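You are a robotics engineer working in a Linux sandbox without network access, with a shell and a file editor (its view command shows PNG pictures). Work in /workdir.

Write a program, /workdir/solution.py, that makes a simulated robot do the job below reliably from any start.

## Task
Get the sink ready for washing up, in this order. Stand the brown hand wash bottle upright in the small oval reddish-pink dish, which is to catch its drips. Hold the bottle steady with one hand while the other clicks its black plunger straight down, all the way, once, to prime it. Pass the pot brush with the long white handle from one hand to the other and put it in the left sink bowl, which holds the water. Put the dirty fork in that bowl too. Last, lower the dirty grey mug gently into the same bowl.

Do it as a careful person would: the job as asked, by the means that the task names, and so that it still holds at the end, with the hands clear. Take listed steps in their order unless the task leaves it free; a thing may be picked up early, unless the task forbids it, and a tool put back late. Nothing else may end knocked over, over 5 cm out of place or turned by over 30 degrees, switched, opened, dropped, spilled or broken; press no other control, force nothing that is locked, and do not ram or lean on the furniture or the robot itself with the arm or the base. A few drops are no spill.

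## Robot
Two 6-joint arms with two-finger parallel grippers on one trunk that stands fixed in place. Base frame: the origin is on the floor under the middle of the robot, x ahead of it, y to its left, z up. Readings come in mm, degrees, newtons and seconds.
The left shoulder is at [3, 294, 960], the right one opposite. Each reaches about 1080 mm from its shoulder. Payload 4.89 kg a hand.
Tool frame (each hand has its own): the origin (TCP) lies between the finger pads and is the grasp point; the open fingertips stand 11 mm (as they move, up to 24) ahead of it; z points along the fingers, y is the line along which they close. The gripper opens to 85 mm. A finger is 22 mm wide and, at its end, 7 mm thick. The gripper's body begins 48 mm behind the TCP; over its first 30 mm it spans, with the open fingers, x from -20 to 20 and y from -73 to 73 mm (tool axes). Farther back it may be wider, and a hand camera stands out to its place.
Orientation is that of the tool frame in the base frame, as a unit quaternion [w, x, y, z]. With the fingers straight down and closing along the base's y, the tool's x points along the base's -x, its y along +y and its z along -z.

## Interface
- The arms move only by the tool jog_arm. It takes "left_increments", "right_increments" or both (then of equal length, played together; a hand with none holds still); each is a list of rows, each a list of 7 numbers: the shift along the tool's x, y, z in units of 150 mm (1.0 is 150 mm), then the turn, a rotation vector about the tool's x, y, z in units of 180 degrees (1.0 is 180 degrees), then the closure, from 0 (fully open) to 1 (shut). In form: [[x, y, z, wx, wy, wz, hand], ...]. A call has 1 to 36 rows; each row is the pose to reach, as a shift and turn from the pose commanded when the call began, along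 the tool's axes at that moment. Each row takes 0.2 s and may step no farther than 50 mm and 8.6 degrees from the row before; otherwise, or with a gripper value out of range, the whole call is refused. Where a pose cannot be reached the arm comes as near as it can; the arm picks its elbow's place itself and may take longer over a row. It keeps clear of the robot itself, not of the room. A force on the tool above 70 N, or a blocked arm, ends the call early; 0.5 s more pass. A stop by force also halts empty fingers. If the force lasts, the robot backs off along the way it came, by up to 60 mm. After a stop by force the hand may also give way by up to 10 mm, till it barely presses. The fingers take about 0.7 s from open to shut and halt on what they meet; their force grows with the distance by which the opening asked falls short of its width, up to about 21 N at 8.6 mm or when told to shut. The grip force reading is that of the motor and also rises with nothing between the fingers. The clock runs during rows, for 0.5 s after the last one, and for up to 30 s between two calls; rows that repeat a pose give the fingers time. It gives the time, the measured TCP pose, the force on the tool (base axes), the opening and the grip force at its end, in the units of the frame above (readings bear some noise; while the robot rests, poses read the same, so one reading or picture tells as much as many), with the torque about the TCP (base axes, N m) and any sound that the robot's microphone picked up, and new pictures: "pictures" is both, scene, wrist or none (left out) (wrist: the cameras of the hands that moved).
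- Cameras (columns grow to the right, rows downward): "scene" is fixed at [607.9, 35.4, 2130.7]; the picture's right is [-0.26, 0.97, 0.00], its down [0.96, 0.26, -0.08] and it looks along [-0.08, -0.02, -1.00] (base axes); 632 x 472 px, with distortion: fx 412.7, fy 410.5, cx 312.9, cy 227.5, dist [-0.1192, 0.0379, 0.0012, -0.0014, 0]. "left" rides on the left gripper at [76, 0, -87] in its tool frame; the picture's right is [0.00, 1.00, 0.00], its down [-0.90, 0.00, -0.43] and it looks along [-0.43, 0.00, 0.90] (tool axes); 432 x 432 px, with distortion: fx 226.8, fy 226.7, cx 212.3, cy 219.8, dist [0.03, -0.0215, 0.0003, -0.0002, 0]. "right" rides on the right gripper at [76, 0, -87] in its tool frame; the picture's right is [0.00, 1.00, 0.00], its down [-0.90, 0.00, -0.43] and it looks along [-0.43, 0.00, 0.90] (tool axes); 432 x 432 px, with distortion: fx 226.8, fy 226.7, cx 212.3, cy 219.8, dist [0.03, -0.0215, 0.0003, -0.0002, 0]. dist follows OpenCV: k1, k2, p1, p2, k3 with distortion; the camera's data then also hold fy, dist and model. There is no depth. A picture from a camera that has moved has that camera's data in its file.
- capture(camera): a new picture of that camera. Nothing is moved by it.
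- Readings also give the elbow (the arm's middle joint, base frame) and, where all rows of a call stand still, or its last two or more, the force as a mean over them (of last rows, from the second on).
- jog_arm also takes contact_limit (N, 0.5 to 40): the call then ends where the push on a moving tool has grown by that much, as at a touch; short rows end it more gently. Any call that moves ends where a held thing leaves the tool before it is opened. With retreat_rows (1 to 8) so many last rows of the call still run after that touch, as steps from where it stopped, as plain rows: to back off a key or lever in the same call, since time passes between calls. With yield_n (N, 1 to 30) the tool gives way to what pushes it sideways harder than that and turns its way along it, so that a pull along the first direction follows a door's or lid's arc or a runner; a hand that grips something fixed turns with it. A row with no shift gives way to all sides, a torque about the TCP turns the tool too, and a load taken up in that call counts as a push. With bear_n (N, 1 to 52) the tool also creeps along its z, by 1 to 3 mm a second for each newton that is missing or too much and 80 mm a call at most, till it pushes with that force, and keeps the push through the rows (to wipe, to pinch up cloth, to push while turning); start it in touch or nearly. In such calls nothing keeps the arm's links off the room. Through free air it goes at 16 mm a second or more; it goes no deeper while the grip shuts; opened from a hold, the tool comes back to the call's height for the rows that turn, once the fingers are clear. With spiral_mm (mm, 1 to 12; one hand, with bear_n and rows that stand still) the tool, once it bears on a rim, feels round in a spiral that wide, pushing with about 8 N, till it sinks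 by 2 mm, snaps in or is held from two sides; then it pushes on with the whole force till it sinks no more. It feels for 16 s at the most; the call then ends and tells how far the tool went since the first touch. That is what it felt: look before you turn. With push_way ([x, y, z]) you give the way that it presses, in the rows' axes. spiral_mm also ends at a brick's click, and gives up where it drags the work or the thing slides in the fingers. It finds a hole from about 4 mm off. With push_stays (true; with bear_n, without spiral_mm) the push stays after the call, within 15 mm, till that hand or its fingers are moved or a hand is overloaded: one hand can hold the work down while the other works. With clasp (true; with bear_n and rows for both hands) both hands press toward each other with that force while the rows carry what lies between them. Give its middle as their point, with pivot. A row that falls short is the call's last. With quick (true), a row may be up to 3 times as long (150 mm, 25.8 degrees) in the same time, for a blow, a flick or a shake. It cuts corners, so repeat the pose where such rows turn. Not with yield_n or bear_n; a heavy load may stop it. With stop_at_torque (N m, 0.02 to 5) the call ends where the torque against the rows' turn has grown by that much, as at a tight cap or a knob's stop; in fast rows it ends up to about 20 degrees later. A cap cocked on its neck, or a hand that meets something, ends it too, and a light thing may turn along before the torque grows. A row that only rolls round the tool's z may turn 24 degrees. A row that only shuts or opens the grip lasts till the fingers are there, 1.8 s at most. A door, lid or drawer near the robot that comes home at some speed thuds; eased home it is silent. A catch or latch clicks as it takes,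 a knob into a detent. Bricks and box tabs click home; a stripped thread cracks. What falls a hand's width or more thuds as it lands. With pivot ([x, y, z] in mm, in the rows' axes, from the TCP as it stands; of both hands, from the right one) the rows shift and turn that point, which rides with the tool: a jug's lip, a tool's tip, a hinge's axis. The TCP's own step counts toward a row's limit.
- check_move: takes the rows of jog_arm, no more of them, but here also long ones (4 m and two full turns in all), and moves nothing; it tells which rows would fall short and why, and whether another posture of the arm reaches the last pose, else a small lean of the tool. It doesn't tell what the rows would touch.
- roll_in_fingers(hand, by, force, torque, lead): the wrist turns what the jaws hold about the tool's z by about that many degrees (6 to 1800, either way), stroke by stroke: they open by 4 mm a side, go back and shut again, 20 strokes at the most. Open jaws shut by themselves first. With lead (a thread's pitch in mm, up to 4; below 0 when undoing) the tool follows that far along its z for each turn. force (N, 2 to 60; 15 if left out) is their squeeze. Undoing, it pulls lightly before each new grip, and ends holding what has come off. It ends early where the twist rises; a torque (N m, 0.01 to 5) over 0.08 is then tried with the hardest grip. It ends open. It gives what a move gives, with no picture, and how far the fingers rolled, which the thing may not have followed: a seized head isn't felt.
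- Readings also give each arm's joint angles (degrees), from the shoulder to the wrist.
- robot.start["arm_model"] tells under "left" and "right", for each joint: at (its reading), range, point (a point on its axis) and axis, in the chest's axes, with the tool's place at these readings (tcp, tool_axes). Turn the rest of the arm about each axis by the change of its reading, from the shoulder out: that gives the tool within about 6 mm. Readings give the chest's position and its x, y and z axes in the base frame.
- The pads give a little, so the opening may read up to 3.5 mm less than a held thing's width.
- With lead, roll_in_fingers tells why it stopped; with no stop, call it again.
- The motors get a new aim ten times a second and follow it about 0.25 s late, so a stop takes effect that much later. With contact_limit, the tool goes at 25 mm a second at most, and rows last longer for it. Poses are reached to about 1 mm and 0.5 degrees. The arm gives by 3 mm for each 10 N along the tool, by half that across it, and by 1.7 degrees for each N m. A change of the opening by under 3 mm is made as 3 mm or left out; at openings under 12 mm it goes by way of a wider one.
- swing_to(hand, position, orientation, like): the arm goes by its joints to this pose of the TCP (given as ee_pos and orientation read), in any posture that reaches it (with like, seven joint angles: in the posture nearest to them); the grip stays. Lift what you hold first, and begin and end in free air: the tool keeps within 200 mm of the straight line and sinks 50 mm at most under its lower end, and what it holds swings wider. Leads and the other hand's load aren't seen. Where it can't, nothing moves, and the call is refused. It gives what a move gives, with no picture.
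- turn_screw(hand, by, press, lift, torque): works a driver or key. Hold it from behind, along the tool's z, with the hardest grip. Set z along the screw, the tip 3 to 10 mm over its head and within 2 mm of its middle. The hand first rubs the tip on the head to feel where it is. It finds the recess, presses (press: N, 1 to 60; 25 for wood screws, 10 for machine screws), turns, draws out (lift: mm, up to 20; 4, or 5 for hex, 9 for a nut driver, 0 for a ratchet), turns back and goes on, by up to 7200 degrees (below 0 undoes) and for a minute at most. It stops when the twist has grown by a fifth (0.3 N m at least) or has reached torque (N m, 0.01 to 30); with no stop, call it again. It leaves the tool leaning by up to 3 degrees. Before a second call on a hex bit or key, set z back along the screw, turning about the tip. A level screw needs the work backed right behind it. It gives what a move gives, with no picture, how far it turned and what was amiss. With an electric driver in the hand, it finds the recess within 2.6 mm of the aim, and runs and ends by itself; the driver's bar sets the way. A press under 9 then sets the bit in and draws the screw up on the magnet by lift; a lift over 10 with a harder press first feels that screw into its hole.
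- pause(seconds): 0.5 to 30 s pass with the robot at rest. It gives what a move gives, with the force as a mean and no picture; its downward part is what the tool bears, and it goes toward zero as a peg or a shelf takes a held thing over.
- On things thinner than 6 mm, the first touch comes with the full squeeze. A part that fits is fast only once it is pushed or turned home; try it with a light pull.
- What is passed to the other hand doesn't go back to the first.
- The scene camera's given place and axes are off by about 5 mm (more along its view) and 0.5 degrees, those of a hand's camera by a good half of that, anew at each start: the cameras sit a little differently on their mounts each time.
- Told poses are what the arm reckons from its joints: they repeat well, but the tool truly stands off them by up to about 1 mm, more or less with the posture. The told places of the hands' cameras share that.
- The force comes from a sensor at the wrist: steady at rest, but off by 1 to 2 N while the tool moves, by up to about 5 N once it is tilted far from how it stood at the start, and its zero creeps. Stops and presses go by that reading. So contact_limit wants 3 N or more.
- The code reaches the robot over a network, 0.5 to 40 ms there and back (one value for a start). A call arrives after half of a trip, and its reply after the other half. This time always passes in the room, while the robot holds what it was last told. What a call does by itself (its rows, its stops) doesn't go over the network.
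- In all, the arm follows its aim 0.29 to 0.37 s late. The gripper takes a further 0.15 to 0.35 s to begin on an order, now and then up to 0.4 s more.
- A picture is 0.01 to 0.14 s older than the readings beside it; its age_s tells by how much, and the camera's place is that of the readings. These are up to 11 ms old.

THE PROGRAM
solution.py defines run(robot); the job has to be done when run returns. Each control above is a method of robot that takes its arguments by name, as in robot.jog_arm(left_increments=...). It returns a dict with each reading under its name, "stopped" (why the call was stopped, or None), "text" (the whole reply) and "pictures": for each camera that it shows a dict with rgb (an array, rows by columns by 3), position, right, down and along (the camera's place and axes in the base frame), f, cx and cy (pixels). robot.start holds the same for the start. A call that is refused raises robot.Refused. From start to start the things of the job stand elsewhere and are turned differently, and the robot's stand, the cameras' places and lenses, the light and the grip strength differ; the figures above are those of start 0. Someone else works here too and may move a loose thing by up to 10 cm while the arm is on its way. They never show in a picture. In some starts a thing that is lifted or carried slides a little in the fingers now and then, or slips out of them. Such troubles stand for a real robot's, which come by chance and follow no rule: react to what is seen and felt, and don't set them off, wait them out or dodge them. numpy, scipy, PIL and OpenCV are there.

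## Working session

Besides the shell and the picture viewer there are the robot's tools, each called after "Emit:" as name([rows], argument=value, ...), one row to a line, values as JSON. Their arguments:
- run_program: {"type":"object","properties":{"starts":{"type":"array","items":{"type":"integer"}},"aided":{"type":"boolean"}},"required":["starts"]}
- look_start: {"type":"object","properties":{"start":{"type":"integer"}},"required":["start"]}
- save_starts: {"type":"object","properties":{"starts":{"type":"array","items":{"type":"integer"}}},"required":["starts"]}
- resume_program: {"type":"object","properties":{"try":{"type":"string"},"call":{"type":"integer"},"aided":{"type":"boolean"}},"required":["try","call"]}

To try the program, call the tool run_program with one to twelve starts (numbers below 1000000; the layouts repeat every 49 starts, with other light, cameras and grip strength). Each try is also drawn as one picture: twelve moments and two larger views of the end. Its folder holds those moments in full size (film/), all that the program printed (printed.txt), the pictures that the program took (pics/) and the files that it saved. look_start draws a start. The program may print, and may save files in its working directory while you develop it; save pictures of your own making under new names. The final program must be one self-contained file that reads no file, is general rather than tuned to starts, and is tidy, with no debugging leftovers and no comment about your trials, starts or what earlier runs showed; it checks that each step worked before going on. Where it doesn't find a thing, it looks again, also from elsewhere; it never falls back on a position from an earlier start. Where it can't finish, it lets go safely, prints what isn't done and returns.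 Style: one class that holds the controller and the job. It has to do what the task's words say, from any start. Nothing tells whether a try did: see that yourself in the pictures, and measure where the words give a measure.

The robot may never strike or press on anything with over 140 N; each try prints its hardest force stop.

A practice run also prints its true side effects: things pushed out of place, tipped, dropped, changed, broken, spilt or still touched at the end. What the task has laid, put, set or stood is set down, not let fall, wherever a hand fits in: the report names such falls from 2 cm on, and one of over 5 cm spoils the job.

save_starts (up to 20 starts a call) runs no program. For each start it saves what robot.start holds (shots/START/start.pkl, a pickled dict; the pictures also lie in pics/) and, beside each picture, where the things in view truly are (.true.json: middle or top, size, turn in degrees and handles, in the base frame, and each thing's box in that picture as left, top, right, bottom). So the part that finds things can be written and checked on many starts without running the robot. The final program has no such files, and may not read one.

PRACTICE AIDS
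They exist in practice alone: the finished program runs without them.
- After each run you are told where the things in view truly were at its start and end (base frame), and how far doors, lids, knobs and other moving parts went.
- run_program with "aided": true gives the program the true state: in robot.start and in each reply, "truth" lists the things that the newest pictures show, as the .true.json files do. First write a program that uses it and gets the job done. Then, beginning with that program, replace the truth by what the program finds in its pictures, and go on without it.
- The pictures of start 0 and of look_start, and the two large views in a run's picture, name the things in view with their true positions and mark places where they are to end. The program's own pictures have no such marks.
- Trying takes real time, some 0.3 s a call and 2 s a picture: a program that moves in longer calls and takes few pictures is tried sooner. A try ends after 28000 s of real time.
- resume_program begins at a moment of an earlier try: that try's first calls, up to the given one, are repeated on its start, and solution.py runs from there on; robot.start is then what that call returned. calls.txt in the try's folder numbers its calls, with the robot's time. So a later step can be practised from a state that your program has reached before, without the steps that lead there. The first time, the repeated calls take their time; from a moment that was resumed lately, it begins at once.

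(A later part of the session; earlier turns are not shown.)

```bash
cd /workdir && cp solution.py solution_v7.py && md5sum solution.py && sed -n 420,800p solution.py
```

```text
4b5d69363b6594fcdb3fb9c79f0d6d5c  solution.py
        hoop(0, 0, MUG_HEIGHT, 39.5, 39.5, 11, cues=(55, 25, 0, 0, 33), probe=2),
        hoop(0, 0, MUG_HEIGHT, 35.5, 35.5, 11, cues=(35, -25, 10, 20, 21), probe=2),
        cone((0, 0, 5), (0, 0, 90), (39, 39), 5, cues=(35, 0, 0, 0, 20)),
        hoop(0, 0, 2, 38, 38, 14, near_half=True, cues=(20, 0, 0, 0, 12)),
        hoop(0, 0, 10, 34, 34, 16, cues=(15, -10, 0, 0, 9), probe=8),
        *(cone(*handle[i:i + 2], (6.5, 6.5), count, **part)
          for i, (count, part) in enumerate([(3, upper), (2, upper), (2, lower), (1, lower)]))])


def fork_outline(heights):
    """The outline of a fork whose tail, handle, neck, head and tips lie at the given heights."""
    along, half = np.array([-94, -70, -20, 15, 22, 38, 56]), np.array([5, 5, 3, 2, 3.5, 11, 12.5])
    height = np.interp(np.r_[along, 60, 98], (-94, -70, 15, 58, 98), heights)
    rim = np.c_[along, half, height[:-2]]

    def sides(corners, spacing, cues, probe=2):
        return [edge(line, spacing, cues=cues, probe=probe) for line in (corners * (1, -1, 1), corners[::-1])]

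    return np.concatenate([
        hoop(-92, 0, height[0], 5.5, 5.5, 4, cues=(130, 0, 20, 0, 62), probe=2)[2:7],
        *sides(rim[:3], 10, (30, -12, 25, 0, 30)), *sides(rim[2:5], 10, (45, 0, 45, 0, 42)),
        *sides(rim[:4] * (1, 0, 1) + (0, 3, 0), 20, (25, 0, 25, -10, 5), probe=4.5),
        *sides(rim[4:6], 5, (60, 0, 55, 0, 42)), *sides(rim[5:], 10, (40, -25, 50, 0, 55)),
        *(cone((60, 7 * y, height[-2]), (98, 6.3 * y, height[-1]), (1.3, 1.2), 3, cues=(30, 0, 10, 0, 19), probe=1.6)
          for y in (-1.5, -0.5, 0.5, 1.5))])


def edgewise_fork_outline(side):
    """The thin, bent line that a fork shows when it has fallen on its edge."""
    spine = np.c_[(-94, -40, 0, 22, 42, 56, 72, 97), side * np.array([-8, -3.5, 0, 1.5, -3.5, -8, -6, 9]), [15] * 8]
    return np.concatenate([cone(*spine[i:i + 2], (1.3, 1.3), count, cues=(25, -20, 10, 0, 25), probe=1.3)
                           for i, count in enumerate((5, 4, 3, 3, 3, 3, 4))])


def brush_outline(bend):
    """The outline of a brush whose handle bows to the left by `bend`."""
    spine = np.c_[(-103, -70, -25, 15, 42, 58), bend * np.array([-0.3, 0, 1, 0.5, 0, -0.3]), np.zeros(6)]
    radii, fan = (7.5, 9, 6.5, 4, 6.5, 10), ring(1, 1, 0, 18)[np.arange(-4, 5)]
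    cues = [(75, 0, 15, -12, 47)] * 2 + [(80, 0, 0, -12, 47)] * 2 + [(70, 0, 0, 45, 34)]
    return np.concatenate([
        hoop(-101, spine[0, 1], 0, 7, 7, 5, cues=(90, 15, 0, 0, 40))[2:7],
        *(cone(*spine[i:i + 2], radii[i:i + 2], count, cues=cues[i]) for i, count in enumerate((3, 4, 4, 3, 2))),
        *(edge((62, 0, 0) + np.outer((20, 40), way), 10, cues=(55, 0, 0, 0, 18)) for way in fan),
        edge((69, 0, 0) + 32 * fan, 10, cues=(0, -50, -15, 15, 31), probe=15)])


def sink_outline():
    """The rim of the sink and of its bowls, the counter's edge and the drains, in the sink frame."""
    deck = [(120, 234), (-222, 234), (-244, 212), (-244, -582), (-222, -604), (60, -604)]
    left = [(140, 190), (-147, 186), (-189, 165), (-204, 120), (-204, -130), (-187, -173), (-147, -191), (130, -191)]
    right = [(130, -207), (-147, -210), (-190, -228), (-207, -270),
             (-207, -510), (-189, -553), (-147, -572), (130, -570)]
    return np.concatenate([
        edge(np.insert(deck, 2, DECK - 2, 1), 25, cues=(40, 0, 0, -40, 15), probe=8),
        *(edge(np.insert(rim, 2, DECK, 1), 25, cues=(40, 0, 0, 0, 10)) for rim in (left, right)),
        edge([(-319, 800, COUNTER), (-319, -600, COUNTER)], 50, cues=(40, 30, 0, 0, 15), probe=5),
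        *(hoop(x, y, BOWL_FLOOR, 43, 43, 25, cues=(40, 0, 0, 0, 10)) for x, y in ((7, 22), (-22, -401)))])


OUTLINES = {"sink": [sink_outline()], "dish": [dish_outline()], "bottle": [bottle_outline()], "mug": [mug_outline()],
            "fork": [fork_outline((3, 8, 11, 3, 22)), fork_outline((3, 6, 12, 19, 2)),  # face up, face down
                     edgewise_fork_outline(1), edgewise_fork_outline(-1)],
            "brush": [brush_outline(bend) for bend in (-3, 0, 3)]}


def prepare(picture, screens):
    """What matching needs of a picture; `screens` are spheres that hide what lies behind them."""
    lens = np.array([[picture["f"], 0, picture["cx"]], [0, picture.get("fy", picture["f"]), picture["cy"]], [0, 0, 1]])
    distortion = np.array(picture.get("dist", [0.0] * 5))
    rgb = cv2.undistort(np.ascontiguousarray(picture["rgb"], np.float32), lens, distortion)
    light = np.log(rgb + 12)
    colour = light @ np.array([[1.6, 12, 5], [1.6, -12, 5], [1.6, 0, -10]], np.float32)
    directions, colours = [], []
    for level, blur in enumerate(BLURS):
        smooth = cv2.GaussianBlur(light, (0, 0), 0.6 * 1.5 ** level) - cv2.GaussianBlur(light, (0, 0), 3 * 1.5 ** level)
        dx, dy = (cv2.Sobel(smooth, -1, *order, scale=1.5 ** level / 8) for order in ((1, 0), (0, 1)))
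        tensor = np.stack([dx * dx - dy * dy, 2 * dx * dy, dx * dx + dy * dy], -2).mean(-1)
        tensor = cv2.GaussianBlur(tensor, (0, 0), 0.8 * blur)
        strongest = cv2.dilate(tensor[..., 2], np.ones((2 * round(2 * blur) + 1,) * 2, np.uint8))
        directions.append(tensor[..., :2] / np.sqrt((tensor[..., 2] + 1e-5) * (strongest + 1.5e-4))[..., None])
        colours.append(cv2.GaussianBlur(colour, (0, 0), 0.6 * blur))
    camera = shift(*picture["position"])
    camera[:3, :3] = Rotation.from_matrix(np.array([picture[a] for a in ("right", "down", "along")]).T).as_matrix()
    hidden = np.full(rgb.shape[:2], np.inf, np.float32)
    centres = apply(np.linalg.inv(camera), screens[:, :3])
    shell = np.vstack([ring(np.cos(a), np.cos(a), np.sin(a), 10) for a in np.linspace(-1.2, 1.2, 5)])
    for i in np.argsort(-centres[:, 2]):
        points = (centres[i] + screens[i, 3] * shell) @ lens.T
        if points[:, 2].min() > 5:
            cv2.fillConvexPoly(hidden, cv2.convexHull((points[:, :2] / points[:, 2:]).astype(np.int32)), centres[i, 2])
    hidden[[0, -1]] = hidden[:, [0, -1]] = 0
    hidden = cv2.erode(hidden, np.ones((7, 7), np.uint8))
    return {"camera": camera, "lens": lens.astype(np.float32), "hidden": hidden,
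            "directions": np.reshape(directions, (-1, 2)), "colours": np.reshape(colours, (-1, 3))}


def trace(outline, poses, view):
    """Pixel places, depths and outward directions of the pieces for each pose, and whether each faces the camera."""
    local = (np.linalg.inv(view["camera"]) @ poses).astype(np.float32)
    turns = np.moveaxis(local[:, :3, :3], 1, 0)
    centre = turns @ outline["centre"].T + local[:, :3, 3].T[..., None]
    axis = turns @ outline["axis"].T
    along = -np.sum(centre * axis, 0)
    toward = -centre - along * axis
    distance = np.sqrt(np.sum(toward ** 2, 0)) + 1e-3
    toward /= distance
    front = (outline["radius"] - outline["taper"] * along) / distance
    across = axis[[1, 2, 0]] * toward[[2, 0, 1]] - axis[[2, 0, 1]] * toward[[1, 2, 0]]
    radial = front * toward + outline["side"] * np.sqrt(np.maximum(1 - front ** 2, 0)) * across
    point = centre + outline["radius"] * radial
    if outline["corner"].any():
        for i in (0, 1):
            way = turns[..., i, None]
            point += way * outline["corner"][:, i] * np.tanh(3 * np.sum(radial * way, 0))
    normal = radial[:2] + outline["taper"] * axis[:2]
    normal /= np.sqrt(np.sum(normal ** 2, 0)) + 1e-6
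    shown = (np.abs(front) < 1) & (point[2] > 20) & (np.sum(centre * (turns @ outline["facing"].T), 0) <= 0)
    shown &= along < outline["steepest"] * distance
    depth = np.maximum(point[2], 20)
    pixel = point[:2] / depth * view["lens"].diagonal()[:2, None, None] + view["lens"][:2, 2, None, None]
    return pixel, depth, normal, shown


def cues_at(outline, poses, view, blur):
    """The cues, from -1 to 1, of each piece in a picture blurred by so many mm; zero where it is out of sight."""
    pixel, depth, normal, shown = trace(outline, poses, view)
    height, width = view["hidden"].shape
    scale = view["lens"][0, 0] / depth
    level = np.clip(np.log2(blur * scale / BLURS[0]) + 0.5, 0, len(BLURS) - 1).astype(np.int32) * (height * width)

    def index(outward):
        column, row = (pixel + outward * normal + 0.5).astype(np.int32)
        return np.clip(row, 0, height - 1) * width + np.clip(column, 0, width - 1)

    middle, inner = index(0), index(-np.maximum(outline["probe"] * scale, 1))
    outer = index(np.maximum(np.maximum(outline["probe"], 2 * blur) * scale, 1))
    shown &= depth < np.minimum(view["hidden"].take(inner), view["hidden"].take(outer))
    direction = view["directions"].take(middle + level, 0)
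    along = direction[..., 0] * (normal[0] ** 2 - normal[1] ** 2) + direction[..., 1] * 2 * normal[0] * normal[1]
    step = np.tanh(view["colours"].take(inner + level, 0) - view["colours"].take(outer + level, 0))
    return np.dstack([along, step, np.full_like(along, -min(1.3 / blur, 1) ** 0.75)]) * shown[..., None]


def agreement(outlines, poses, views, blur, demand=1.0):
    """For each pose, how much the pictures speak for the best of the outlines; `demand` scales what is asked."""
    def total(outline, part):
        cues = sum(cues_at(outline, poses[part], view, blur) for view in views)
        cues[..., 4] *= demand[part, None]
        return cues.reshape(len(part), -1) @ outline["cues"].ravel() / 100

    demand = np.broadcast_to(demand, len(poses))
    parts = np.array_split(np.arange(len(poses)), len(poses) // 400 + 1)
    return np.concatenate([np.max([total(outline, part) for outline in outlines], 0) for part in parts])


def climb(score, states, spread, blur, random, samples=80):
    """The best state near any of the given ones and its score, by sampling ever closer in ever sharper pictures."""
    covariance = np.tile(np.diag(np.square(spread)), (len(states), 1, 1))
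    for blur in np.geomspace(blur, 0.8, 12):
        root = np.swapaxes(np.linalg.cholesky(covariance), 1, 2)
        steps = random.normal(size=(len(states), samples, len(spread))) @ root
        values = score((states[:, None] + steps).reshape(-1, len(spread)), blur).reshape(len(states), samples)
        best = np.argsort(-values, 1)[:, :samples // 6]
        elite = np.take_along_axis(steps, best[..., None], 1)
        states = states + elite.mean(1)
        covariance = 0.35 * covariance + 0.65 * np.swapaxes(elite, 1, 2) @ elite / elite.shape[1]
        kept = np.argsort(-np.take_along_axis(values, best, 1).mean(1))[:max(len(states) * 3 // 4, 3)]
        states, covariance = states[kept], covariance[kept]
    values = score(states, blur)
    return states[np.argmax(values)], values.max()


def search(score, states, spacing, blur, random):
    """The best state and its score, climbed to from the highest peaks of a grid of states."""
    values, peaks = score(states, blur), []
    states = states[np.argsort(-values)[:3000]]
    while len(states) and len(peaks) < 24:
        peaks.append(states[0])
        states = states[np.any(np.abs(states - states[0]) > 2.5 * np.array(spacing), 1)]
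    return climb(score, np.array(peaks), 0.8 * np.array(spacing), blur, random)


def surface_height(x, y):
    """The height of the bare counter, sink deck or bowl floor; NaN where nothing can lie."""
    points = np.stack([x, y, np.full_like(x, DECK + 8)], -1)
    inset = np.maximum(bowl_inset(points, "left"), bowl_inset(points, "right"))
    height = np.where(inset > 0, BOWL_FLOOR, np.where((x > -247) & (y > -610) & (y < 237), DECK, COUNTER))
    return np.where((x > COUNTER_EDGE - 10) & (box_distance(points, FURNITURE) > 0), height, np.nan)


def lying(name, states, dish=None):
    """Poses in the sink frame of a thing at rest at (x, y, yaw); the bottle may stand in a dish at (x, y)."""
    x, y, yaw = states.T
    z = surface_height(x, y)
    if name == "brush":
        z = np.where(bowl_inset(states, "left") > 0, WATER, z + 14)
    if name == "bottle" and dish is not None:
        z = z + DISH_FLOOR * (length(states[:, :2] - dish[:2]) < 30)
    return shift(x, y, np.nan_to_num(z, nan=-1e5)) @ turn("z", yaw)


def locate(name, views, sink, middle, reach, random, last=None, dish=None):
    """The pose of a thing at rest within reach of a point of the sink frame, and how well it matches.

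    The place and heading (x, y, yaw) at which it was last seen count a little in favour of a pose.
    """
    step, twist, period, give = SEARCH_STEPS[name]
    offsets = np.arange(-reach, reach + 1, step)
    x, y = grid(middle[0] + offsets, middle[1] + offsets)
    places = np.c_[x, y, 0 * x][np.hypot(x - middle[0], y - middle[1]) <= reach]
    centres = sink @ lying(name, places, dish) @ shift(*MIDDLE[name])
    places = places[np.any([in_frame(place_of(centres), view) for view in views], 0)]
    if not len(places):
        return None, 0.0

    def score(states, blur):
        poses = shift(0, 0, states[:, 3]) @ sink @ lying(name, states[:, :3], dish)
        demand = np.interp(bowl_inset(states, "left"), OPEN_WATER, (1.0, WET_DEMAND))
        value = agreement(OUTLINES[name], poses, views, blur, demand) - (states[:, 3] / give) ** 2
        if last is not None:
            value += np.exp(-(length(states[:, :2] - last[:2]) / 15) ** 2)
            value += np.exp(-(wrap(states[:, 2] - last[2], period) / 15) ** 2)
        return value

    twists = np.arange(0, period, twist)[:, None] * [0, 0, 1]
    states = np.pad((places[:, None] + twists).reshape(-1, 3), ((0, 0), (0, 1)))
    found = [search(score, states, (step, step, twist, give / 2), 0.55 * step, random)]
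    if last is not None:
        found += [climb(score, np.tile(np.r_[last, 0], (3, 1)), (size, size, size, give / 2), size / 2, random)
                  for size in (2.5, 6.0)]
    state, value = max(found, key=lambda pair: pair[1])
    return sink @ lying(name, state[None, :3], dish)[0], value


def locate_sink(views, random, last=None):
    """The sink frame and how well it matches, near its last pose or anywhere ahead of the robot."""
    def placed(states):
        return shift(states[:, 0], states[:, 1], 0) @ turn("z", states[:, 2])

    def score(states, blur):
        return agreement(OUTLINES["sink"], placed(states), views, blur)

    if last is None:
        states = np.transpose(grid(np.arange(450, 950, 14), np.arange(-900, 700, 14), np.arange(-12, 13, 4)))
        state, value = search(score, states, (14, 14, 4), 9.0, random)
    else:
        state, value = climb(score, flat(last)[None], (4, 4, 0.5), 3.0, random)
    return placed(state[None])[0], value


def in_frame(points, view):
    """Whether points lie in a picture or just outside it."""
    x, y, z = (apply(np.linalg.inv(view["camera"]), points) @ view["lens"].T).T
    height, width = view["hidden"].shape
    return (z > 20) & (np.abs(x / z / width - 0.5) < 0.6) & (np.abs(y / z / height - 0.5) < 0.6)


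def mount_error(picture, tool, opening, random):
    """How far a hand's camera sits off its told place, in the tool frame, judged by the open finger pads."""
    half, rubber, thick, tip, heel = 11.0, 1.0, 6.0, 10.0, -28.0
    face = [(-half, 0, heel + 8), (-half, 0, tip), (half, 0, tip)]
    flank = [(half, rubber, tip), (half, rubber, heel), (half, thick, heel), (half, thick, tip), (half, rubber, tip)]
    lines = np.array([*zip(face, face[1:]), *zip(flank, flank[1:])]) + (0, opening / 2, 0)
    outline = np.concatenate([edge(line * (1, side, 1), min(length(line[1] - line[0]) / 4, 4), cues=(30, 0, 0, 0, 0))
                              for line in lines for side in (1, -1)])
    views, offsets = [prepare(picture, np.zeros((0, 4)))], np.arange(-9, 9.1, 1.5)

    def score(states, blur):
        return agreement([outline], tool @ shift(*-states.T), views, blur / 2) - np.sum(states ** 2, 1) / 100

    return search(score, np.transpose(grid(offsets, offsets, offsets)), (1.5, 1.5, 1.5), 2.0, random)


# ------------------------------------------------------------------ the job

TRIES = 8
STANDOFF, HOVER = 85.0, 45.0
FROM_ABOVE, FROM_THE_SIDE = (90, 75, 60), (35, 50, 20)  # dips of a camera's view, the best first
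SURE_MATCH, FAIR_MATCH = 5.0, 2.0
LOOK_FIRST = {"mug": (-200, 610), "dish": (-250, 350), "bottle": (240, 170), "fork": (-270, -250), "brush": (-12, -420)}
GRIP_OPENING = {"bottle": 44.0, "brush": 40.0, "fork": 36.0, "mug": 32.0}
HELD_WIDTH = {"bottle": (19.0, 30.0), "brush": (4.0, 24.0), "fork": (1.5, 16.0), "mug": (1.5, 12.0)}


def grips(name):
    """Tool poses in the frame of a thing that take hold of it, and how awkward each is."""
    if name == "bottle":
        heading, dip, roll = grid(np.arange(0, 360, 7.5), (4, 12, 20), (0, 180))
        return shift(0, 0, COLLAR - 1) @ pointing(heading, dip, roll) @ shift(0, 0, -8), roll / 360
    if name == "mug":
        round_rim, lean, side = grid(np.arange(60, 301, 15), (-20, 0, 20), (-90, 90))
        return (turn("z", round_rim) @ shift(MUG_WALL, 0, MUG_HEIGHT - 17) @ pointing(side, 90 + lean),
                np.abs(lean) / 15)
    if name == "fork":
        along, side, roll, lean = grid((2, -18, -38, -58), (0, 180), (-12, 0, 12), (-24, -12, 0, 12, 24))
        rise = 0.6 + 0.35 * np.abs(roll) + 0.12 * np.abs(lean)  # keeps the lowest corner of the fingers off the ground
        return (shift(0, 0, rise) @ handle_grips(along, side, roll, lean, fingertip(8)),
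                (2 - along) / 10 + np.abs(roll) / 3 + np.abs(lean) / 6)
    along, side, roll, lean = grid((-50, -4, 24), (0, 180), (-32, -16, -8, 0, 8, 16, 32), (-24, -8, 0, 8, 16, 32))
    return (handle_grips(along, side, roll, lean, 12),
            np.abs(along + 4) / 8 + (180 - side) / 45 + (roll / 20) ** 2 + (lean / 24) ** 2)


def handle_grips(along, side, roll, lean, ahead):
    """Grips from above on a handle that lies along x, `ahead` of the TCP, rolled round it and leaning along it."""
    return shift(along, 0, 0) @ turn("x", roll) @ turn("y", lean) @ pointing(side, 90) @ shift(0, 0, -ahead)


class SinkJob:
    """The controller of both arms and the steps of the job."""

    def __init__(self, robot):
        self.robot = robot
        self.reading = robot.start
        self.random = np.random.default_rng(0)
        self.opening = dict.fromkeys(HANDS, OPEN)  # as last asked for
        self.load = dict.fromkeys(HANDS)           # name of the held thing and its pose in the tool frame
        self.things = {}                           # poses of the things that lie or stand somewhere
        self.booked = {}                           # poses that are kept free for things yet to come
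        self.unseen = []                           # boxes to keep out of until they have been looked into
        self.mount = {}                            # how far each hand's camera sits off its told place
        self.rest = {}
        self.sink = np.eye(4)
        self.taker = None                          # the hand that the brush has been passed to
        self.failures = 0                          # of the step in hand

    # ---- readings

    def pose(self, hand):
        pose = shift(*self.reading[hand + "_ee_pos"])
        pose[:3, :3] = Rotation.from_quat(np.roll(self.reading[hand + "_orientation"], -1)).as_matrix()
        return pose

    def joints(self, hand):
        return np.delete(self.reading[hand + "_joint angles"], 2)

    def width(self, hand):
        return self.reading[hand + "_width"]

    def force(self, hand):
        return np.array(self.reading[hand + "_contact_force"], float)

    def in_sink_frame(self, points):
        return apply(np.linalg.inv(self.sink), points)

    # ---- clearance and the choice of poses

    def riders(self, opening, load):
        """Spheres round a gripper and what it holds, in the tool frame."""
        spheres = gripper_spheres(opening)
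        return np.vstack([spheres, carried(load[1], BULK[load[0]])]) if load else spheres

    def bulk(self, hand, tool=None, opening=None):
        """Spheres round an arm, where it stands or with the tool at the given pose."""
        tool, links = arm_frames(hand, self.joints(hand) if tool is None else arm_joints(hand, tool))
        riders = self.riders(self.width(hand), self.load[hand]) if opening is None else gripper_spheres(opening)
        return np.concatenate([links, carried(tool, riders)], -2)

    def gaps(self, hand, joints, opening, load=None, spare=(), partner=None):
        """Room round each sphere of an arm, its gripper and its load; things named in `spare` do not count."""
        tool, links = arm_frames(hand, joints)
        body = np.concatenate([links[..., 2:, :], carried(tool, self.riders(opening, load))], -2)
        points, local = body[..., :3], self.in_sink_frame(body[..., :3])
        shy = {"brush": (0, 0, 0, 14)} if self.taker == OTHER[hand] else {}  # the first hand must not touch it again
        others = [carried(pose, BULK[name] + shy.get(name, 0)) for name, pose in self.things.items()
                  if name not in spare]
        room = np.min([kitchen_distance(local), box_distance(local, self.unseen), box_distance(points, STAND),
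                       sphere_distance(points, self.bulk(OTHER[hand]) if partner is None else partner)], 0)
        if others:
            room = np.minimum(room, sphere_distance(points, np.vstack(others)))
        room[..., 19:] = np.minimum(room[..., 19:], sphere_distance(points[..., 19:, :], links[..., :15, :]) + 10)
        return room - body[..., 3]

    def strain(self, hand, tools, opening, load=None, spare=(), partner=None, resting=False):
        """A cost for tool poses that grows near obstacles and joint limits; infinite where they cannot be taken."""
        joints = arm_joints(hand, tools)
        slack = posture_slack(joints)
        cost = np.full(slack.shape, np.inf)
        able = slack > 1
        if able.any():
            gaps = self.gaps(hand, joints[able], opening, load, spare, partner)
```

```bash
cd /workdir && sed -n 800,1110p solution.py
```

```text
            gaps = self.gaps(hand, joints[able], opening, load, spare, partner)
            if resting:
                gaps[:, -len(BULK[load[0]]):] += 12
            crowding = np.exp(-np.maximum(gaps, -20) / 12)
            total = 8 * crowding[:, :22].max(1) + 3 * np.sqrt(np.sum(crowding[:, 22:] ** 2, 1))
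            cost[able] = np.where(gaps.min(1) > -2.5, total + 4 * np.exp(-slack[able] / 8), np.inf)
        return cost

    def rest_bulk(self, hand):
        return self.bulk(hand, self.rest[hand], OPEN)

    def whim(self, shape):
        """Costs drawn by chance, so that a choice that has failed is not made again and again."""
        return self.random.uniform(0, min(self.failures, 4), shape)

    def effort(self, hand, tools):
        """A small cost for the way to these poses."""
        way = np.nan_to_num(length((arm_joints(hand, tools) - self.joints(hand)) * JOINT_LEVER))
        return way / 1500 + self.whim(way.shape)

    # ---- motion

    def play(self, hand, poses, **options):
        """Run the tool through the poses, one a row. Tells whether nothing stopped it."""
        base = self.pose(hand)
        for part in np.array_split(poses, (len(poses) + 35) // 36):
            steps = np.linalg.inv(base) @ part
            rows = np.c_[place_of(steps) / 150, Rotation.from_matrix(steps[:, :3, :3]).as_rotvec() / np.pi,
                         np.full(len(part), 1 - self.opening[hand] / OPEN)]
            self.reading = self.robot.jog_arm(**{hand + "_increments": rows.tolist()}, **options)
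            if self.reading["stopped"] or apart(self.pose(hand), part[-1])[0] > 25:
                return False
            base = part[-1]
        return True

    def follow(self, hand, way, pace, **options):
        """Go along a fine chain of poses, at most `pace` mm a row."""
        return self.play(hand, paced(way, pace, arm_joints(hand, way)), **options)

    def line(self, hand, goal, pace=20.0, **options):
        """Go straight to a pose."""
        return self.follow(hand, blend(self.pose(hand), goal, [0, 1]), pace, **options)

    def feel(self, hand, goal, limit=4.0, pace=4.0):
        """Go slowly toward a pose and stop at a touch. Tells whether it got there untouched."""
        return self.line(hand, goal, pace, contact_limit=limit)

    def set_fingers(self, hand, opening):
        if opening != self.opening[hand]:
            self.opening[hand] = opening
            self.play(hand, self.pose(hand)[None].repeat(2, 0))

    def route(self, hand, goal, margin):
        """A fine chain of tool poses on a clear way to the goal, or None.

        An empty hand is led by its joints. A loaded one is led through space, so that it turns about the
        vertical and its load stays over the counter.
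        """
        start, load = self.pose(hand), self.load[hand]
        if load:
            change = goal[:3, :3] @ start[:3, :3].T
            twist = np.degrees(np.arctan2(change[1, 0] - change[0, 1], change[0, 0] + change[1, 1]))
            tilted = turn("z", -twist) @ goal
            wound = (arm_joints(hand, goal) - self.joints(hand)) @ [-1, 0, 0, 0, 0, 1] * SIDE[hand]
            twist += 360 * np.round((wound - twist) / 360) * (abs(start[2, 2]) > 0.8)
            scale = np.array([1, 1, 1, 3.5, 3.5 * apart(start, tilted)[1] + 1])
            ends = np.array([np.r_[place_of(start), 0, 0], np.r_[place_of(goal), twist, 1]]) * scale
            spread = np.array([110, 110, 110, 130, 0])

            def posture(states):
                x, y, z, yaw, share = (states / scale).T
                tools = turn("z", yaw) @ blend(start, tilted, share)
                tools[:, :3, 3] = np.c_[x, y, z]
                return arm_joints(hand, tools)
        else:
            ends = np.array([arm_joints(hand, start), arm_joints(hand, goal)]) * JOINT_LEVER
            spread = np.array([170, 170, 170, 120, 90, 40])

            def posture(states):
                return states / JOINT_LEVER

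        def room(joints):
            gaps = self.gaps(hand, np.nan_to_num(joints), self.width(hand), load)
            inland = np.full(len(joints), 999.0)
            if load:
                middle = apply(arm_frames(hand, np.nan_to_num(joints))[0] @ load[1], np.array([MIDDLE[load[0]]]))
                inland = self.in_sink_frame(middle)[:, 0, 0] - COUNTER_EDGE - 30
            return np.c_[gaps, inland, 5 * posture_slack(joints)]

        at_ends = room(posture(ends)) - 1

        def clear(states):
            near_ends = at_ends + 0.15 * np.maximum(length(states[:, None] - ends) - 10, 0)[..., None]
            return np.all(room(posture(states)) >= np.minimum(margin, near_ends.min(1)), 1)

        def draw(count):
            between = ends[0] + self.random.uniform(-0.1, 1.1) * (ends[1] - ends[0])
            return between + self.random.normal(0, spread) * min(0.6 + count / 60, 2.5)

        way = connect(ends[0], ends[1], clear, draw)
        if way is None:
            return None
        states = np.vstack([np.linspace(a, b, int(length(b - a) / 6) + 2)[1:] for a, b in zip(way, way[1:])])
        return np.concatenate([[start], arm_frames(hand, posture(states))[0]])

    def travel(self, hand, goal):
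        """Go to a pose round all obstacles. Tells whether it got there, with its load if it has one."""
        def arrived():
            distance, angle = apart(self.pose(hand), goal)
            return distance < 12 and angle < 3

        for margin in (30, 20, 12, 12):
            way = None if arrived() else self.route(hand, goal, margin)
            if way is None:
                continue
            self.play(hand, np.concatenate([paced(way, 28 if self.load[hand] else 44, arm_joints(hand, way)), [goal]]))
            if self.load[hand] and not self.holds(hand):
                return False
            if self.reading["stopped"]:
                behind = way[:np.argmin(np.add(*apart(way, self.pose(hand)))) + 1][:-16:-1]
                self.follow(hand, np.concatenate([[self.pose(hand)], behind]), 15)
                return False
        return arrived()

    def park(self, hand):
        if not any(self.travel(hand, self.rest[hand]) for _ in range(3)):
            raise RuntimeError(f"the {hand} arm found no way back to its side")

    def back_off(self, hand, distance=STANDOFF):
        """Draw the hand back along its fingers."""
        self.line(hand, self.pose(hand) @ shift(0, 0, -distance), 12)

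    def holds(self, hand):
        """Whether the fingers are shut on a load; one that has slipped out is struck off."""
        if self.load[hand] and self.width(hand) < 1:
            name, in_tool = self.load[hand]
            self.things[name], self.load[hand] = self.pose(hand) @ in_tool, None
            print(f"The {name} has slipped from the {hand} hand.")
        return self.load[hand] is not None

    def pinch(self, hand, name, pose):
        """Shut the fingers on a thing, and open them again unless it is as wide as it should be."""
        self.set_fingers(hand, 0.0)
        low, high = HELD_WIDTH[name]
        if low <= self.width(hand) <= high:
            self.load[hand] = name, np.linalg.inv(self.pose(hand)) @ pose
            self.things.pop(name, None)
        else:
            self.set_fingers(hand, GRIP_OPENING[name])
        return self.holds(hand)

    # ---- looking

    def view(self, camera, screens=()):
        """A new picture, ready for matching; the arms and the given spheres hide what lies behind them."""
        picture = dict(self.robot.capture(camera=camera)["pictures"][camera])
        if camera in HANDS:
            picture["position"] = picture["position"] + self.pose(camera)[:3, :3] @ self.mount[camera]
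        return prepare(picture, np.vstack([self.bulk(hand) for hand in HANDS] + list(screens)))

    def look_at(self, hand, point, dips=FROM_ABOVE):
        """Bring a hand's camera to face a point with nothing in between. Tells whether that could be done."""
        heading, dip, roll, distance = grid(np.arange(0, 360, 20), dips, (0, 180), (300, 375))
        camera = shift(*point) @ pointing(heading, dip, roll) @ shift(0, 0, -distance) @ turn("z", 90)
        tools = camera @ turn("x", -12) @ np.linalg.inv(CAMERA_MOUNT)
        sight = np.linspace(point, place_of(camera), 9, axis=1)[:, 2:]
        free = np.minimum(kitchen_distance(self.in_sink_frame(sight)),
                          sphere_distance(sight, self.bulk(OTHER[hand], opening=self.width(OTHER[hand]))))
        cost = self.strain(hand, tools, self.width(hand)) + self.effort(hand, tools) + distance / 150
        cost += np.abs(dip - dips[0]) / 30 + 4 * np.exp(-np.maximum(free.min(1), -20) / 20)
        return any(self.travel(hand, tools[i]) for i in np.argsort(cost)[:3] if np.isfinite(cost[i]))

    def last_place(self, name):
        """The x, y and heading in the sink frame at which a thing was last seen, or None."""
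        return flat(np.linalg.inv(self.sink) @ self.things[name]) if name in self.things else None

    def spot(self, name, hand, around=None):
        """Seek a thing in a new picture, near its last place or widely round another. Tells whether it is there."""
        hiding = [carried(self.things["bottle"], BULK["bottle"])] if name == "dish" and "bottle" in self.things else []
        last = self.last_place(name)
        middle, reach = (last, 120) if around is None else (around, 220)
        pose, match = locate(name, [self.view(hand, hiding)], self.sink, middle, reach, self.random, last,
                             self.last_place("dish"))
        stayed = pose is not None and last is not None and apart(pose, self.things[name])[0] < 12
        if match < (FAIR_MATCH if stayed else SURE_MATCH):
            return False
        if stayed and around is None and name in ("bottle", "mug"):  # from close by, their heading hardly shows
            pose[:3, :3] = self.things[name][:3, :3]
        self.things[name] = pose
        return True

    def search_for(self, name):
        """Look where a thing was last seen, then ever farther from there. Gives the hand that sees it, or None."""
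        first = self.last_place(name)[:2] if name in self.things else np.array(LOOK_FIRST[name], float)
        places = np.transpose(grid((-250, -10, 230), np.arange(-650, 1100, 240)))
        places = places[np.isfinite(surface_height(*places.T))]
        for x, y in [first, *places[np.argsort(length(places - first))]]:
            height = np.nan_to_num(surface_height(x, y), nan=COUNTER) + MIDDLE[name][2]
            point = place_of(self.sink @ shift(x, y, height))
            for hand in HANDS if point[1] > 0 else HANDS[::-1]:
                self.park(OTHER[hand])
                dips = FROM_THE_SIDE if name == "bottle" and height > COUNTER else FROM_ABOVE
                if self.look_at(hand, point, dips) and self.spot(name, hand, (x, y)):
                    return hand
        self.things.pop(name, None)
        return None

    def find(self, name):
        hand = self.search_for(name)
        if hand is None:
            raise RuntimeError(f"the {name} is nowhere to be seen")
        return hand

    def find_sink(self):
        for _ in range(3):
            views = [self.view(camera) for camera in (*HANDS, "scene")]
            self.sink, match = locate_sink(views, self.random)
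            if match > 30:
                closer, match = locate_sink(views[:2], self.random, self.sink)
                self.sink = closer if match > 15 else self.sink
                return
            for hand in HANDS:
                self.line(hand, shift(-20, 70 * SIDE[hand], 30) @ self.pose(hand))
        raise RuntimeError("the sink is nowhere to be seen")

    def check_cameras(self):
        for hand in HANDS:
            picture = self.robot.start["pictures"][hand]
            offset, match = mount_error(picture, self.pose(hand), self.width(hand), self.random)
            self.mount[hand] = offset * (match > SURE_MATCH)

    def survey(self):
        """Find the sink, a resting pose for each arm at its own side, and the things of the job."""
        self.check_cameras()
        self.find_sink()
        for hand in HANDS:
            x, y, z = grid((250, 330), (480, 560, 640), (1280, 1380))
            tools = shift(x, SIDE[hand] * y, z) @ pointing(0, 90)
            self.rest[hand] = tools[np.argmin(self.strain(hand, tools, OPEN) + (640 - y) / 400 + z / 1000)]
        self.unseen = [(COUNTER_EDGE + 15, WALL, -900, 1330, COUNTER, COUNTER + MUG_HEIGHT)]
        for name in ("mug", "dish", "bottle", "fork"):
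            self.search_for(name)
        self.unseen = []

    # ---- taking hold and setting down

    def berths(self, name, aside=False):
        """Poses in which a thing may be set down, at its goal or aside on the counter, and how poor each is."""
        if aside:
            x, y, yaw = grid(np.arange(-260, 200, 50), np.arange(-600, 1100, 60), np.arange(0, 360, 30))
            poses = lying(name, np.c_[x, y, yaw])
            x, y = carried(poses, BULK[name]).T[:2]
            cost = np.where(np.all((surface_height(x, y) >= COUNTER) & (x > COUNTER_EDGE + 30), 0),
                            np.abs((self.sink @ poses)[:, 1, 3]) / 60, np.inf)
        elif name == "bottle":
            twist = np.arange(0, 360, 7.5)
            return (self.things["dish"] @ shift(0, 0, DISH_FLOOR) @ turn("z", twist),
                    (np.abs(wrap(twist, 180)) / 25) ** 1.5)
        else:
            steps = np.arange(-110, 111, 22)
            x, y, yaw, slant = grid(steps, steps, np.arange(0, 360, 15), (0, 10, 20, 29) if name == "brush" else 0)
            afloat = np.maximum(WATER - 4, BOWL_FLOOR + 22 + 90 * np.sin(np.radians(slant)))
            poses = shift(x, y, afloat if name == "brush" else BOWL_FLOOR) @ turn("z", yaw) @ turn("y", slant)
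            x, y, _, radius = carried(poses, BULK[name]).T
            inside = np.min(np.minimum(130 - np.abs(x), 145 - np.abs(y)) - radius, 0)
            cost = 2 * np.exp(-inside / 14) + slant / 5
        poses, cost = poses[cost < 18], cost[cost < 18]
        taken = [carried(np.linalg.inv(self.sink) @ pose, BULK[other])
                 for other, pose in [*self.things.items(), *self.booked.items()] if other != name]
        taken = np.vstack(taken + [DRAIN] * (name != "brush")) * (1, 1, 0, 1)
        body = carried(poses, BULK[name])
        room = np.min(sphere_distance(body[..., :3] * (1, 1, 0), taken) - body[..., 3], 1)
        return self.sink @ poses, cost + 4 * np.exp(-np.maximum(room, -30) / 14)

    def best_berth(self, hand, load, berths, shunned=()):
        """The tool pose that best sets a load down in one of the berths, unlike the shunned ones, and its cost."""
        name, in_tool = load
        tools = berths[0] @ np.linalg.inv(in_tool)
        opening, spare, partner = GRIP_OPENING[name], self.spared(name), self.rest_bulk(OTHER[hand])
        cost = berths[1] + self.effort(hand, tools)
        for distance, angle in (apart(tools, tool) for tool in shunned):
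            cost = cost + 4 * (distance < 50) + 8 * (angle < 25)

        def strain(part):
            total = self.strain(hand, tools[part], opening, load, spare, partner, resting=True)
            able = np.isfinite(total)
            for clear in (shift(0, 0, HOVER) @ tools[part][able], tools[part][able] @ shift(0, 0, -STANDOFF)):
                total[able] += self.strain(hand, clear, opening, None, spare, partner) / 2
            return total

        best, total = cheapest(cost, strain, 150)
        return (None, total) if best is None else (tools[best], total)

    @staticmethod
    def spared(name):
        """The things that are no obstacle while this one is handled."""
        return ("bottle", "dish") if name == "bottle" else (name,)

    def berth_cost(self, name, aside=False):
        """A function of a hand and its grip that tells how well the thing could then be set down."""
        berths = self.berths(name, aside)
        return lambda hand, hold: self.best_berth(hand, (name, np.linalg.inv(hold)), berths)[1]

    def best_grip(self, name, hands, onward):
        """The hand and the grip that suit both the thing's place and the `onward` cost of what follows."""
        holds, awkward = grips(name)
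        tools, spare = self.things[name] @ holds, self.spared(name)
        costs, choices = [], []
        for hand in hands:
            cost = awkward + self.effort(hand, tools)
            for back, weight in ((0, 1.0), (STANDOFF / 2, 0.5), (STANDOFF, 0.5)):
```

```bash
cd /workdir && sed -n 1110,1400p solution.py
```

```text
            for back, weight in ((0, 1.0), (STANDOFF / 2, 0.5), (STANDOFF, 0.5)):
                cost += weight * self.strain(hand, tools @ shift(0, 0, -back), GRIP_OPENING[name], None, spare,
                                             self.rest_bulk(OTHER[hand]))
            shortlist = np.argsort(cost)[:30]
            costs += list(cost[shortlist])
            choices += [(hand, hold) for hold in holds[shortlist]]
        best, _ = cheapest(np.array(costs), lambda part: onward(*choices[part[0]]))
        return (None, None) if best is None else choices[best]

    def grasp(self, name, hand, hold):
        """Shut a hand on a thing, looking again on the last stretch. Tells whether it holds it."""
        if hand is None:
            raise RuntimeError(f"no hand can get at the {name}")
        planned = self.things[name]

        def still_there():
            return self.spot(name, hand) and max(np.divide(apart(planned, self.things[name]), (18, 12))) < 1

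        self.park(OTHER[hand])
        self.set_fingers(hand, GRIP_OPENING[name])
        if not self.travel(hand, planned @ hold @ shift(0, 0, -STANDOFF)):
            return False
        for back in (0.45 * STANDOFF, 0.0):
            if not still_there():
                break
            untouched = self.feel(hand, self.things[name] @ hold @ shift(0, 0, -back), limit=6)
        else:
            if still_there() and apart(self.pose(hand), self.things[name] @ hold)[0] < 9:
                if not untouched:
                    self.back_off(hand, 1.5)
                if self.pinch(hand, name, self.things[name]):
                    return True
        self.back_off(hand, STANDOFF + place_of(np.linalg.inv(planned @ hold) @ self.pose(hand))[2])
        return False

    def lift(self, name, hand, hold):
        """Take hold of a thing and lift it. Tells whether it came along."""
        if self.grasp(name, hand, hold):
            self.line(hand, shift(0, 0, 14) @ self.pose(hand), 5)
            if self.holds(hand):
                self.back_off(hand, 50)
        return self.holds(hand)

    def put_down(self, hand, aside=False):
        """Carry the load to a berth and let go of it there. Tells whether it did; if not, the load has slipped out.

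        A load that comes to rest too high may stand on something, and is taken to another berth. If it rests
        just as high there, it has slid down in the fingers.
        """
        name, shunned, leeway = self.load[hand][0], [], 9.0
        while self.holds(hand):
            self.park(OTHER[hand])
            goal, _ = self.best_berth(hand, self.load[hand], self.berths(name, aside), shunned)
            if goal is None or len(shunned) == TRIES:
                raise RuntimeError(f"there is no place within reach for the {name}")
            if self.travel(hand, shift(0, 0, HOVER) @ goal):
                rests = self.lower(hand, goal, name == "bottle" and not aside)
                height = place_of(self.pose(hand) - goal)[2]
                if rests and height < leeway:
                    self.release(hand)
                    return True
                leeway = height + 4 if rests else leeway
                self.line(hand, shift(0, 0, max(HOVER - height, 15)) @ self.pose(hand), 8)
            shunned.append(goal)
        return False

    def lower(self, hand, goal, into_dish):
        """Lower the load toward its berth. Tells whether it has come to rest. The other hand watches the dish."""
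        def dish_offset():
            if not (watched and self.spot("dish", OTHER[hand])):
                return np.zeros(3)
            return place_of(self.things["dish"] - self.pose(hand) @ self.load[hand][1]) * (1, 1, 0)

        watched = into_dish and self.look_at(OTHER[hand], place_of(self.things["dish"]) + [0, 0, 50], FROM_THE_SIDE)
        for height in (HOVER - 10, 20)[:1 + watched]:
            offset = dish_offset()
            if length(offset) > 20:
                return False
            goal = shift(*offset) @ goal
            self.line(hand, shift(0, 0, height) @ goal, 5)
        afloat = self.load[hand][0] == "brush" and place_of(goal)[2] < COUNTER
        for _ in range(2):
            self.feel(hand, shift(0, 0, 0 if afloat else -12) @ goal, pace=3)
            if not self.holds(hand):
                return False
            if place_of(self.pose(hand) - goal)[2] < 4:
                break
        return length(dish_offset()) < 15

    def release(self, hand):
        name, in_tool = self.load[hand]
        self.things[name], self.load[hand] = self.pose(hand) @ in_tool, None
        self.set_fingers(hand, GRIP_OPENING[name])
        self.back_off(hand)

    def move(self, name, aside=False):
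        """Find a thing, take it to its berth and set it down. Tells whether that went well."""
        self.find(name)
        hand, hold = self.best_grip(name, HANDS, self.berth_cost(name, aside))
        return self.lift(name, hand, hold) and self.put_down(hand, aside)

    # ---- the steps

    def bottle_in_dish(self):
        if not self.spot("dish", self.find("bottle")):
            self.find("dish")
        return length(place_of(self.things["bottle"] - self.things["dish"])[:2]) < 18

    def stand_bottle(self):
        self.find("dish")
        return self.move("bottle") and self.bottle_in_dish()

    def keep_bottle_standing(self):
        return self.bottle_in_dish() or self.stand_bottle()

    def presses(self, holder, hold, bottle):
        """Tool poses of the other hand with its shut fingertips on the plunger, and their cost."""
        heading, dip = grid(np.arange(0, 360, 15), (90, 80, 70))
        tools = shift(*place_of(bottle @ shift(0, 0, PUMP_TOP))) @ pointing(heading, dip) @ shift(0, 0, -fingertip(0))
        partner = self.bulk(holder, bottle @ hold, 26.0)
        strain = sum(self.strain(OTHER[holder], shift(0, 0, rise) @ tools, 0.0, None, ("bottle",), partner)
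                     for rise in (-PUMP_STROKE, 50))
        return tools, strain + (90 - dip) / 5

    def press(self, holder):
        """Push the plunger of the held bottle down with the other hand. Tells whether it went all the way."""
        presser, in_tool = OTHER[holder], self.load[holder][1]
        tools, cost = self.presses(holder, np.linalg.inv(in_tool), self.pose(holder) @ in_tool)
        touch = tools[np.argmin(cost + self.effort(presser, tools))]
        self.set_fingers(presser, 0.0)
        if not self.travel(presser, shift(0, 0, 50) @ touch):
            return False
        self.line(presser, shift(0, 0, 3) @ touch, 6)
        idle, downward = self.force(presser), -self.pose(presser)[2, :3]
        self.play(presser, self.pose(presser)[None].repeat(15, 0), bear_n=26, push_way=downward.tolist())
        depth, push = place_of(touch - self.pose(presser))[2], (self.force(presser) - idle)[2]
        self.line(presser, shift(0, 0, 50) @ touch, 8)
        return -3 < depth - PUMP_STROKE < 8 and push > 18

    def prime_pump(self):
        if not self.keep_bottle_standing():
            return False
        bottle = self.things["bottle"]
        holder, hold = self.best_grip("bottle", HANDS, lambda hand, hold: self.presses(hand, hold, bottle)[1].min())
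        if not self.grasp("bottle", holder, hold):
            return False
        try:
            pressed = self.press(holder)
            self.park(OTHER[holder])
        finally:
            self.release(holder)
        return pressed

    def tail_grips(self, taker):
        """The grips with which a hand may take the brush over by its tail, and their cost up to its berth."""
        roll, lean = grid((-15, 0, 15), (-10, -22, -34, -46, -58))
        holds, onward = handle_grips(-78, 0, roll, lean, 5), self.berth_cost("brush")
        return holds, np.abs(roll) / 30 + np.abs(lean) / 40 + [onward(taker, hold) for hold in holds]

    def best_meeting(self, giver, in_tool, holds, onward):
        """The cost of the best way to pass the brush on, the brush's pose for it and the taker's grip."""
        taker = OTHER[giver]
        middle = np.clip(self.in_sink_frame(np.zeros((1, 3)))[0, 1], -60, 400)
        x, y, z, yaw = grid((-190, -110), np.arange(middle + 90, min(middle - 100, 0), -90), (1000, 1110),
                            np.arange(0, 360, 20))
        brushes = self.sink @ shift(x, y, z) @ turn("z", yaw)
        tools = brushes @ np.linalg.inv(in_tool)
        cost = self.strain(giver, tools, 15.0, ("brush", in_tool), ("brush",), self.rest_bulk(taker))
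        cost += length(np.c_[x + 110, y, z - 1000]) / 80 + self.whim(len(cost))  # best low over the bowl, as it drips

        def taking(i):
            partner = np.vstack([self.bulk(giver, tools[i], 15.0), carried(brushes[i], BULK["brush"][-2:])])
            return onward + sum(self.strain(taker, brushes[i] @ holds @ shift(0, 0, -back), GRIP_OPENING["brush"],
                                            None, ("brush",), partner) for back in (0, STANDOFF))

        best, total = cheapest(cost + onward.min(), lambda part: taking(part[0]).min() - onward.min())
        return (total, None, None) if best is None else (total, brushes[best], holds[np.argmin(taking(best))])

    def pass_brush(self, giver):
        """Hand the brush over in the air. Tells whether the other hand has it; if not, it has slipped out."""
        taker, in_tool = OTHER[giver], self.load[giver][1]
        self.set_fingers(taker, GRIP_OPENING["brush"])
        for _ in range(TRIES):
            self.park(taker)
            _, brush, hold = self.best_meeting(giver, in_tool, *self.tail_grips(taker))
            if brush is None:
                break
            met = (self.travel(giver, brush @ np.linalg.inv(in_tool))
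                   and self.travel(taker, brush @ hold @ shift(0, 0, -STANDOFF)))
            if not self.holds(giver):
                return False
            if met and self.take_over(taker, hold):
                self.taker, self.load[giver] = taker, None
                self.set_fingers(giver, GRIP_OPENING["brush"])
                self.back_off(giver)
                self.park(giver)
                return self.holds(taker)
            self.failures += 1
        raise RuntimeError("the other hand got no hold on the brush")

    def take_over(self, taker, hold):
        """Shut a hand on the brush that the other one holds out, or draw back if it is not between the fingers."""
        brush = self.pose(OTHER[taker]) @ self.load[OTHER[taker]][1]
        self.feel(taker, brush @ hold, limit=6)
        if apart(self.pose(taker), brush @ hold)[0] < 8 and self.pinch(taker, "brush", brush):
            return True
        self.line(taker, brush @ hold @ shift(0, 0, -STANDOFF), 12)
        return False

    def book_mug_berth(self):
        """Keep the best place for the mug free of the brush and the fork."""
        if "mug" in self.things:
            hand, hold = self.best_grip("mug", HANDS, self.berth_cost("mug"))
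            if hand:
                in_tool = np.linalg.inv(hold)
                self.booked["mug"] = self.best_berth(hand, ("mug", in_tool), self.berths("mug"))[0] @ in_tool

    def move_brush(self):
        if self.taker:  # it slipped out after the pass, and must not go back to the first hand
            return self.put_in_bowl("brush", [self.taker])
        self.book_mug_berth()
        self.find("brush")
        takes = {hand: self.tail_grips(OTHER[hand]) for hand in HANDS}
        giver, hold = self.best_grip("brush", HANDS,
                                     lambda hand, hold: self.best_meeting(hand, np.linalg.inv(hold), *takes[hand])[0])
        if giver is None:  # only the hand that must take it over gets at it: that one first lays it out for the other
            self.move("brush", aside=True)
            return False
        return (self.lift("brush", giver, hold) and self.pass_brush(giver) and self.put_down(self.taker)
                and self.settled("brush", self.taker))

    def put_in_bowl(self, name, hands=HANDS):
        """Set a thing down in the left bowl. One that has slipped into it is taken up again and set down."""
        finder = self.find(name)
        slipped_in = self.in_bowl(name) and self.settled(name, finder)
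        hand, hold = self.best_grip(name, hands, self.berth_cost(name))
        if hand is None and slipped_in:
            print(f"The {name} has slipped into the left bowl, and no hand can get at it to set it down anew.")
            return True
        return self.lift(name, hand, hold) and self.put_down(hand) and self.settled(name, hand)

    def in_bowl(self, name):
        return name in self.things and bowl_inset(self.last_place(name), "left") > 0

    def settled(self, name, hand):
        """Look into the left bowl to see how its contents have settled. Tells whether the thing is among them."""
        if self.look_at(hand, place_of(self.sink) + [0, 0, WATER]):
            for thing in filter(self.in_bowl, ("brush", "fork", "mug")):
                self.spot(thing, hand)
        return self.in_bowl(name)

    def let_go(self):
        """Set down whatever is still held, on the counter or else on what lies below it."""
        for hand in HANDS:
            with contextlib.suppress(RuntimeError):
                if self.load[hand]:
                    self.put_down(hand, aside=True)
            if self.load[hand]:
                self.feel(hand, shift(0, 0, BOWL_FLOOR - place_of(self.pose(hand))[2]) @ self.pose(hand))
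                self.release(hand)

    def run(self):
        steps = [("stand the bottle in the dish", self.stand_bottle),
                 ("prime the pump", self.prime_pump),
                 ("pass the brush into the left bowl", self.move_brush),
                 ("put the fork into the left bowl", lambda: self.put_in_bowl("fork")),
                 ("lower the mug into the left bowl", lambda: self.put_in_bowl("mug")),
                 ("see that the bottle still stands in the dish", self.keep_bottle_standing)]
        try:
            self.survey()
            while steps:
                if steps[0][1]():
                    print("Done:", steps.pop(0)[0])
                    self.failures = 0
                elif self.failures < TRIES:
                    self.failures += 1
                else:
                    raise RuntimeError("try after try has failed")
            for hand in HANDS:
                self.park(hand)
        except (RuntimeError, self.robot.Refused) as trouble:
            print(f"Stopped: {trouble}.")
            print("Not done:", "; ".join(words for words, _ in steps) or "clearing the hands away")
            self.let_go()


def run(robot):
    SinkJob(robot).run()
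```

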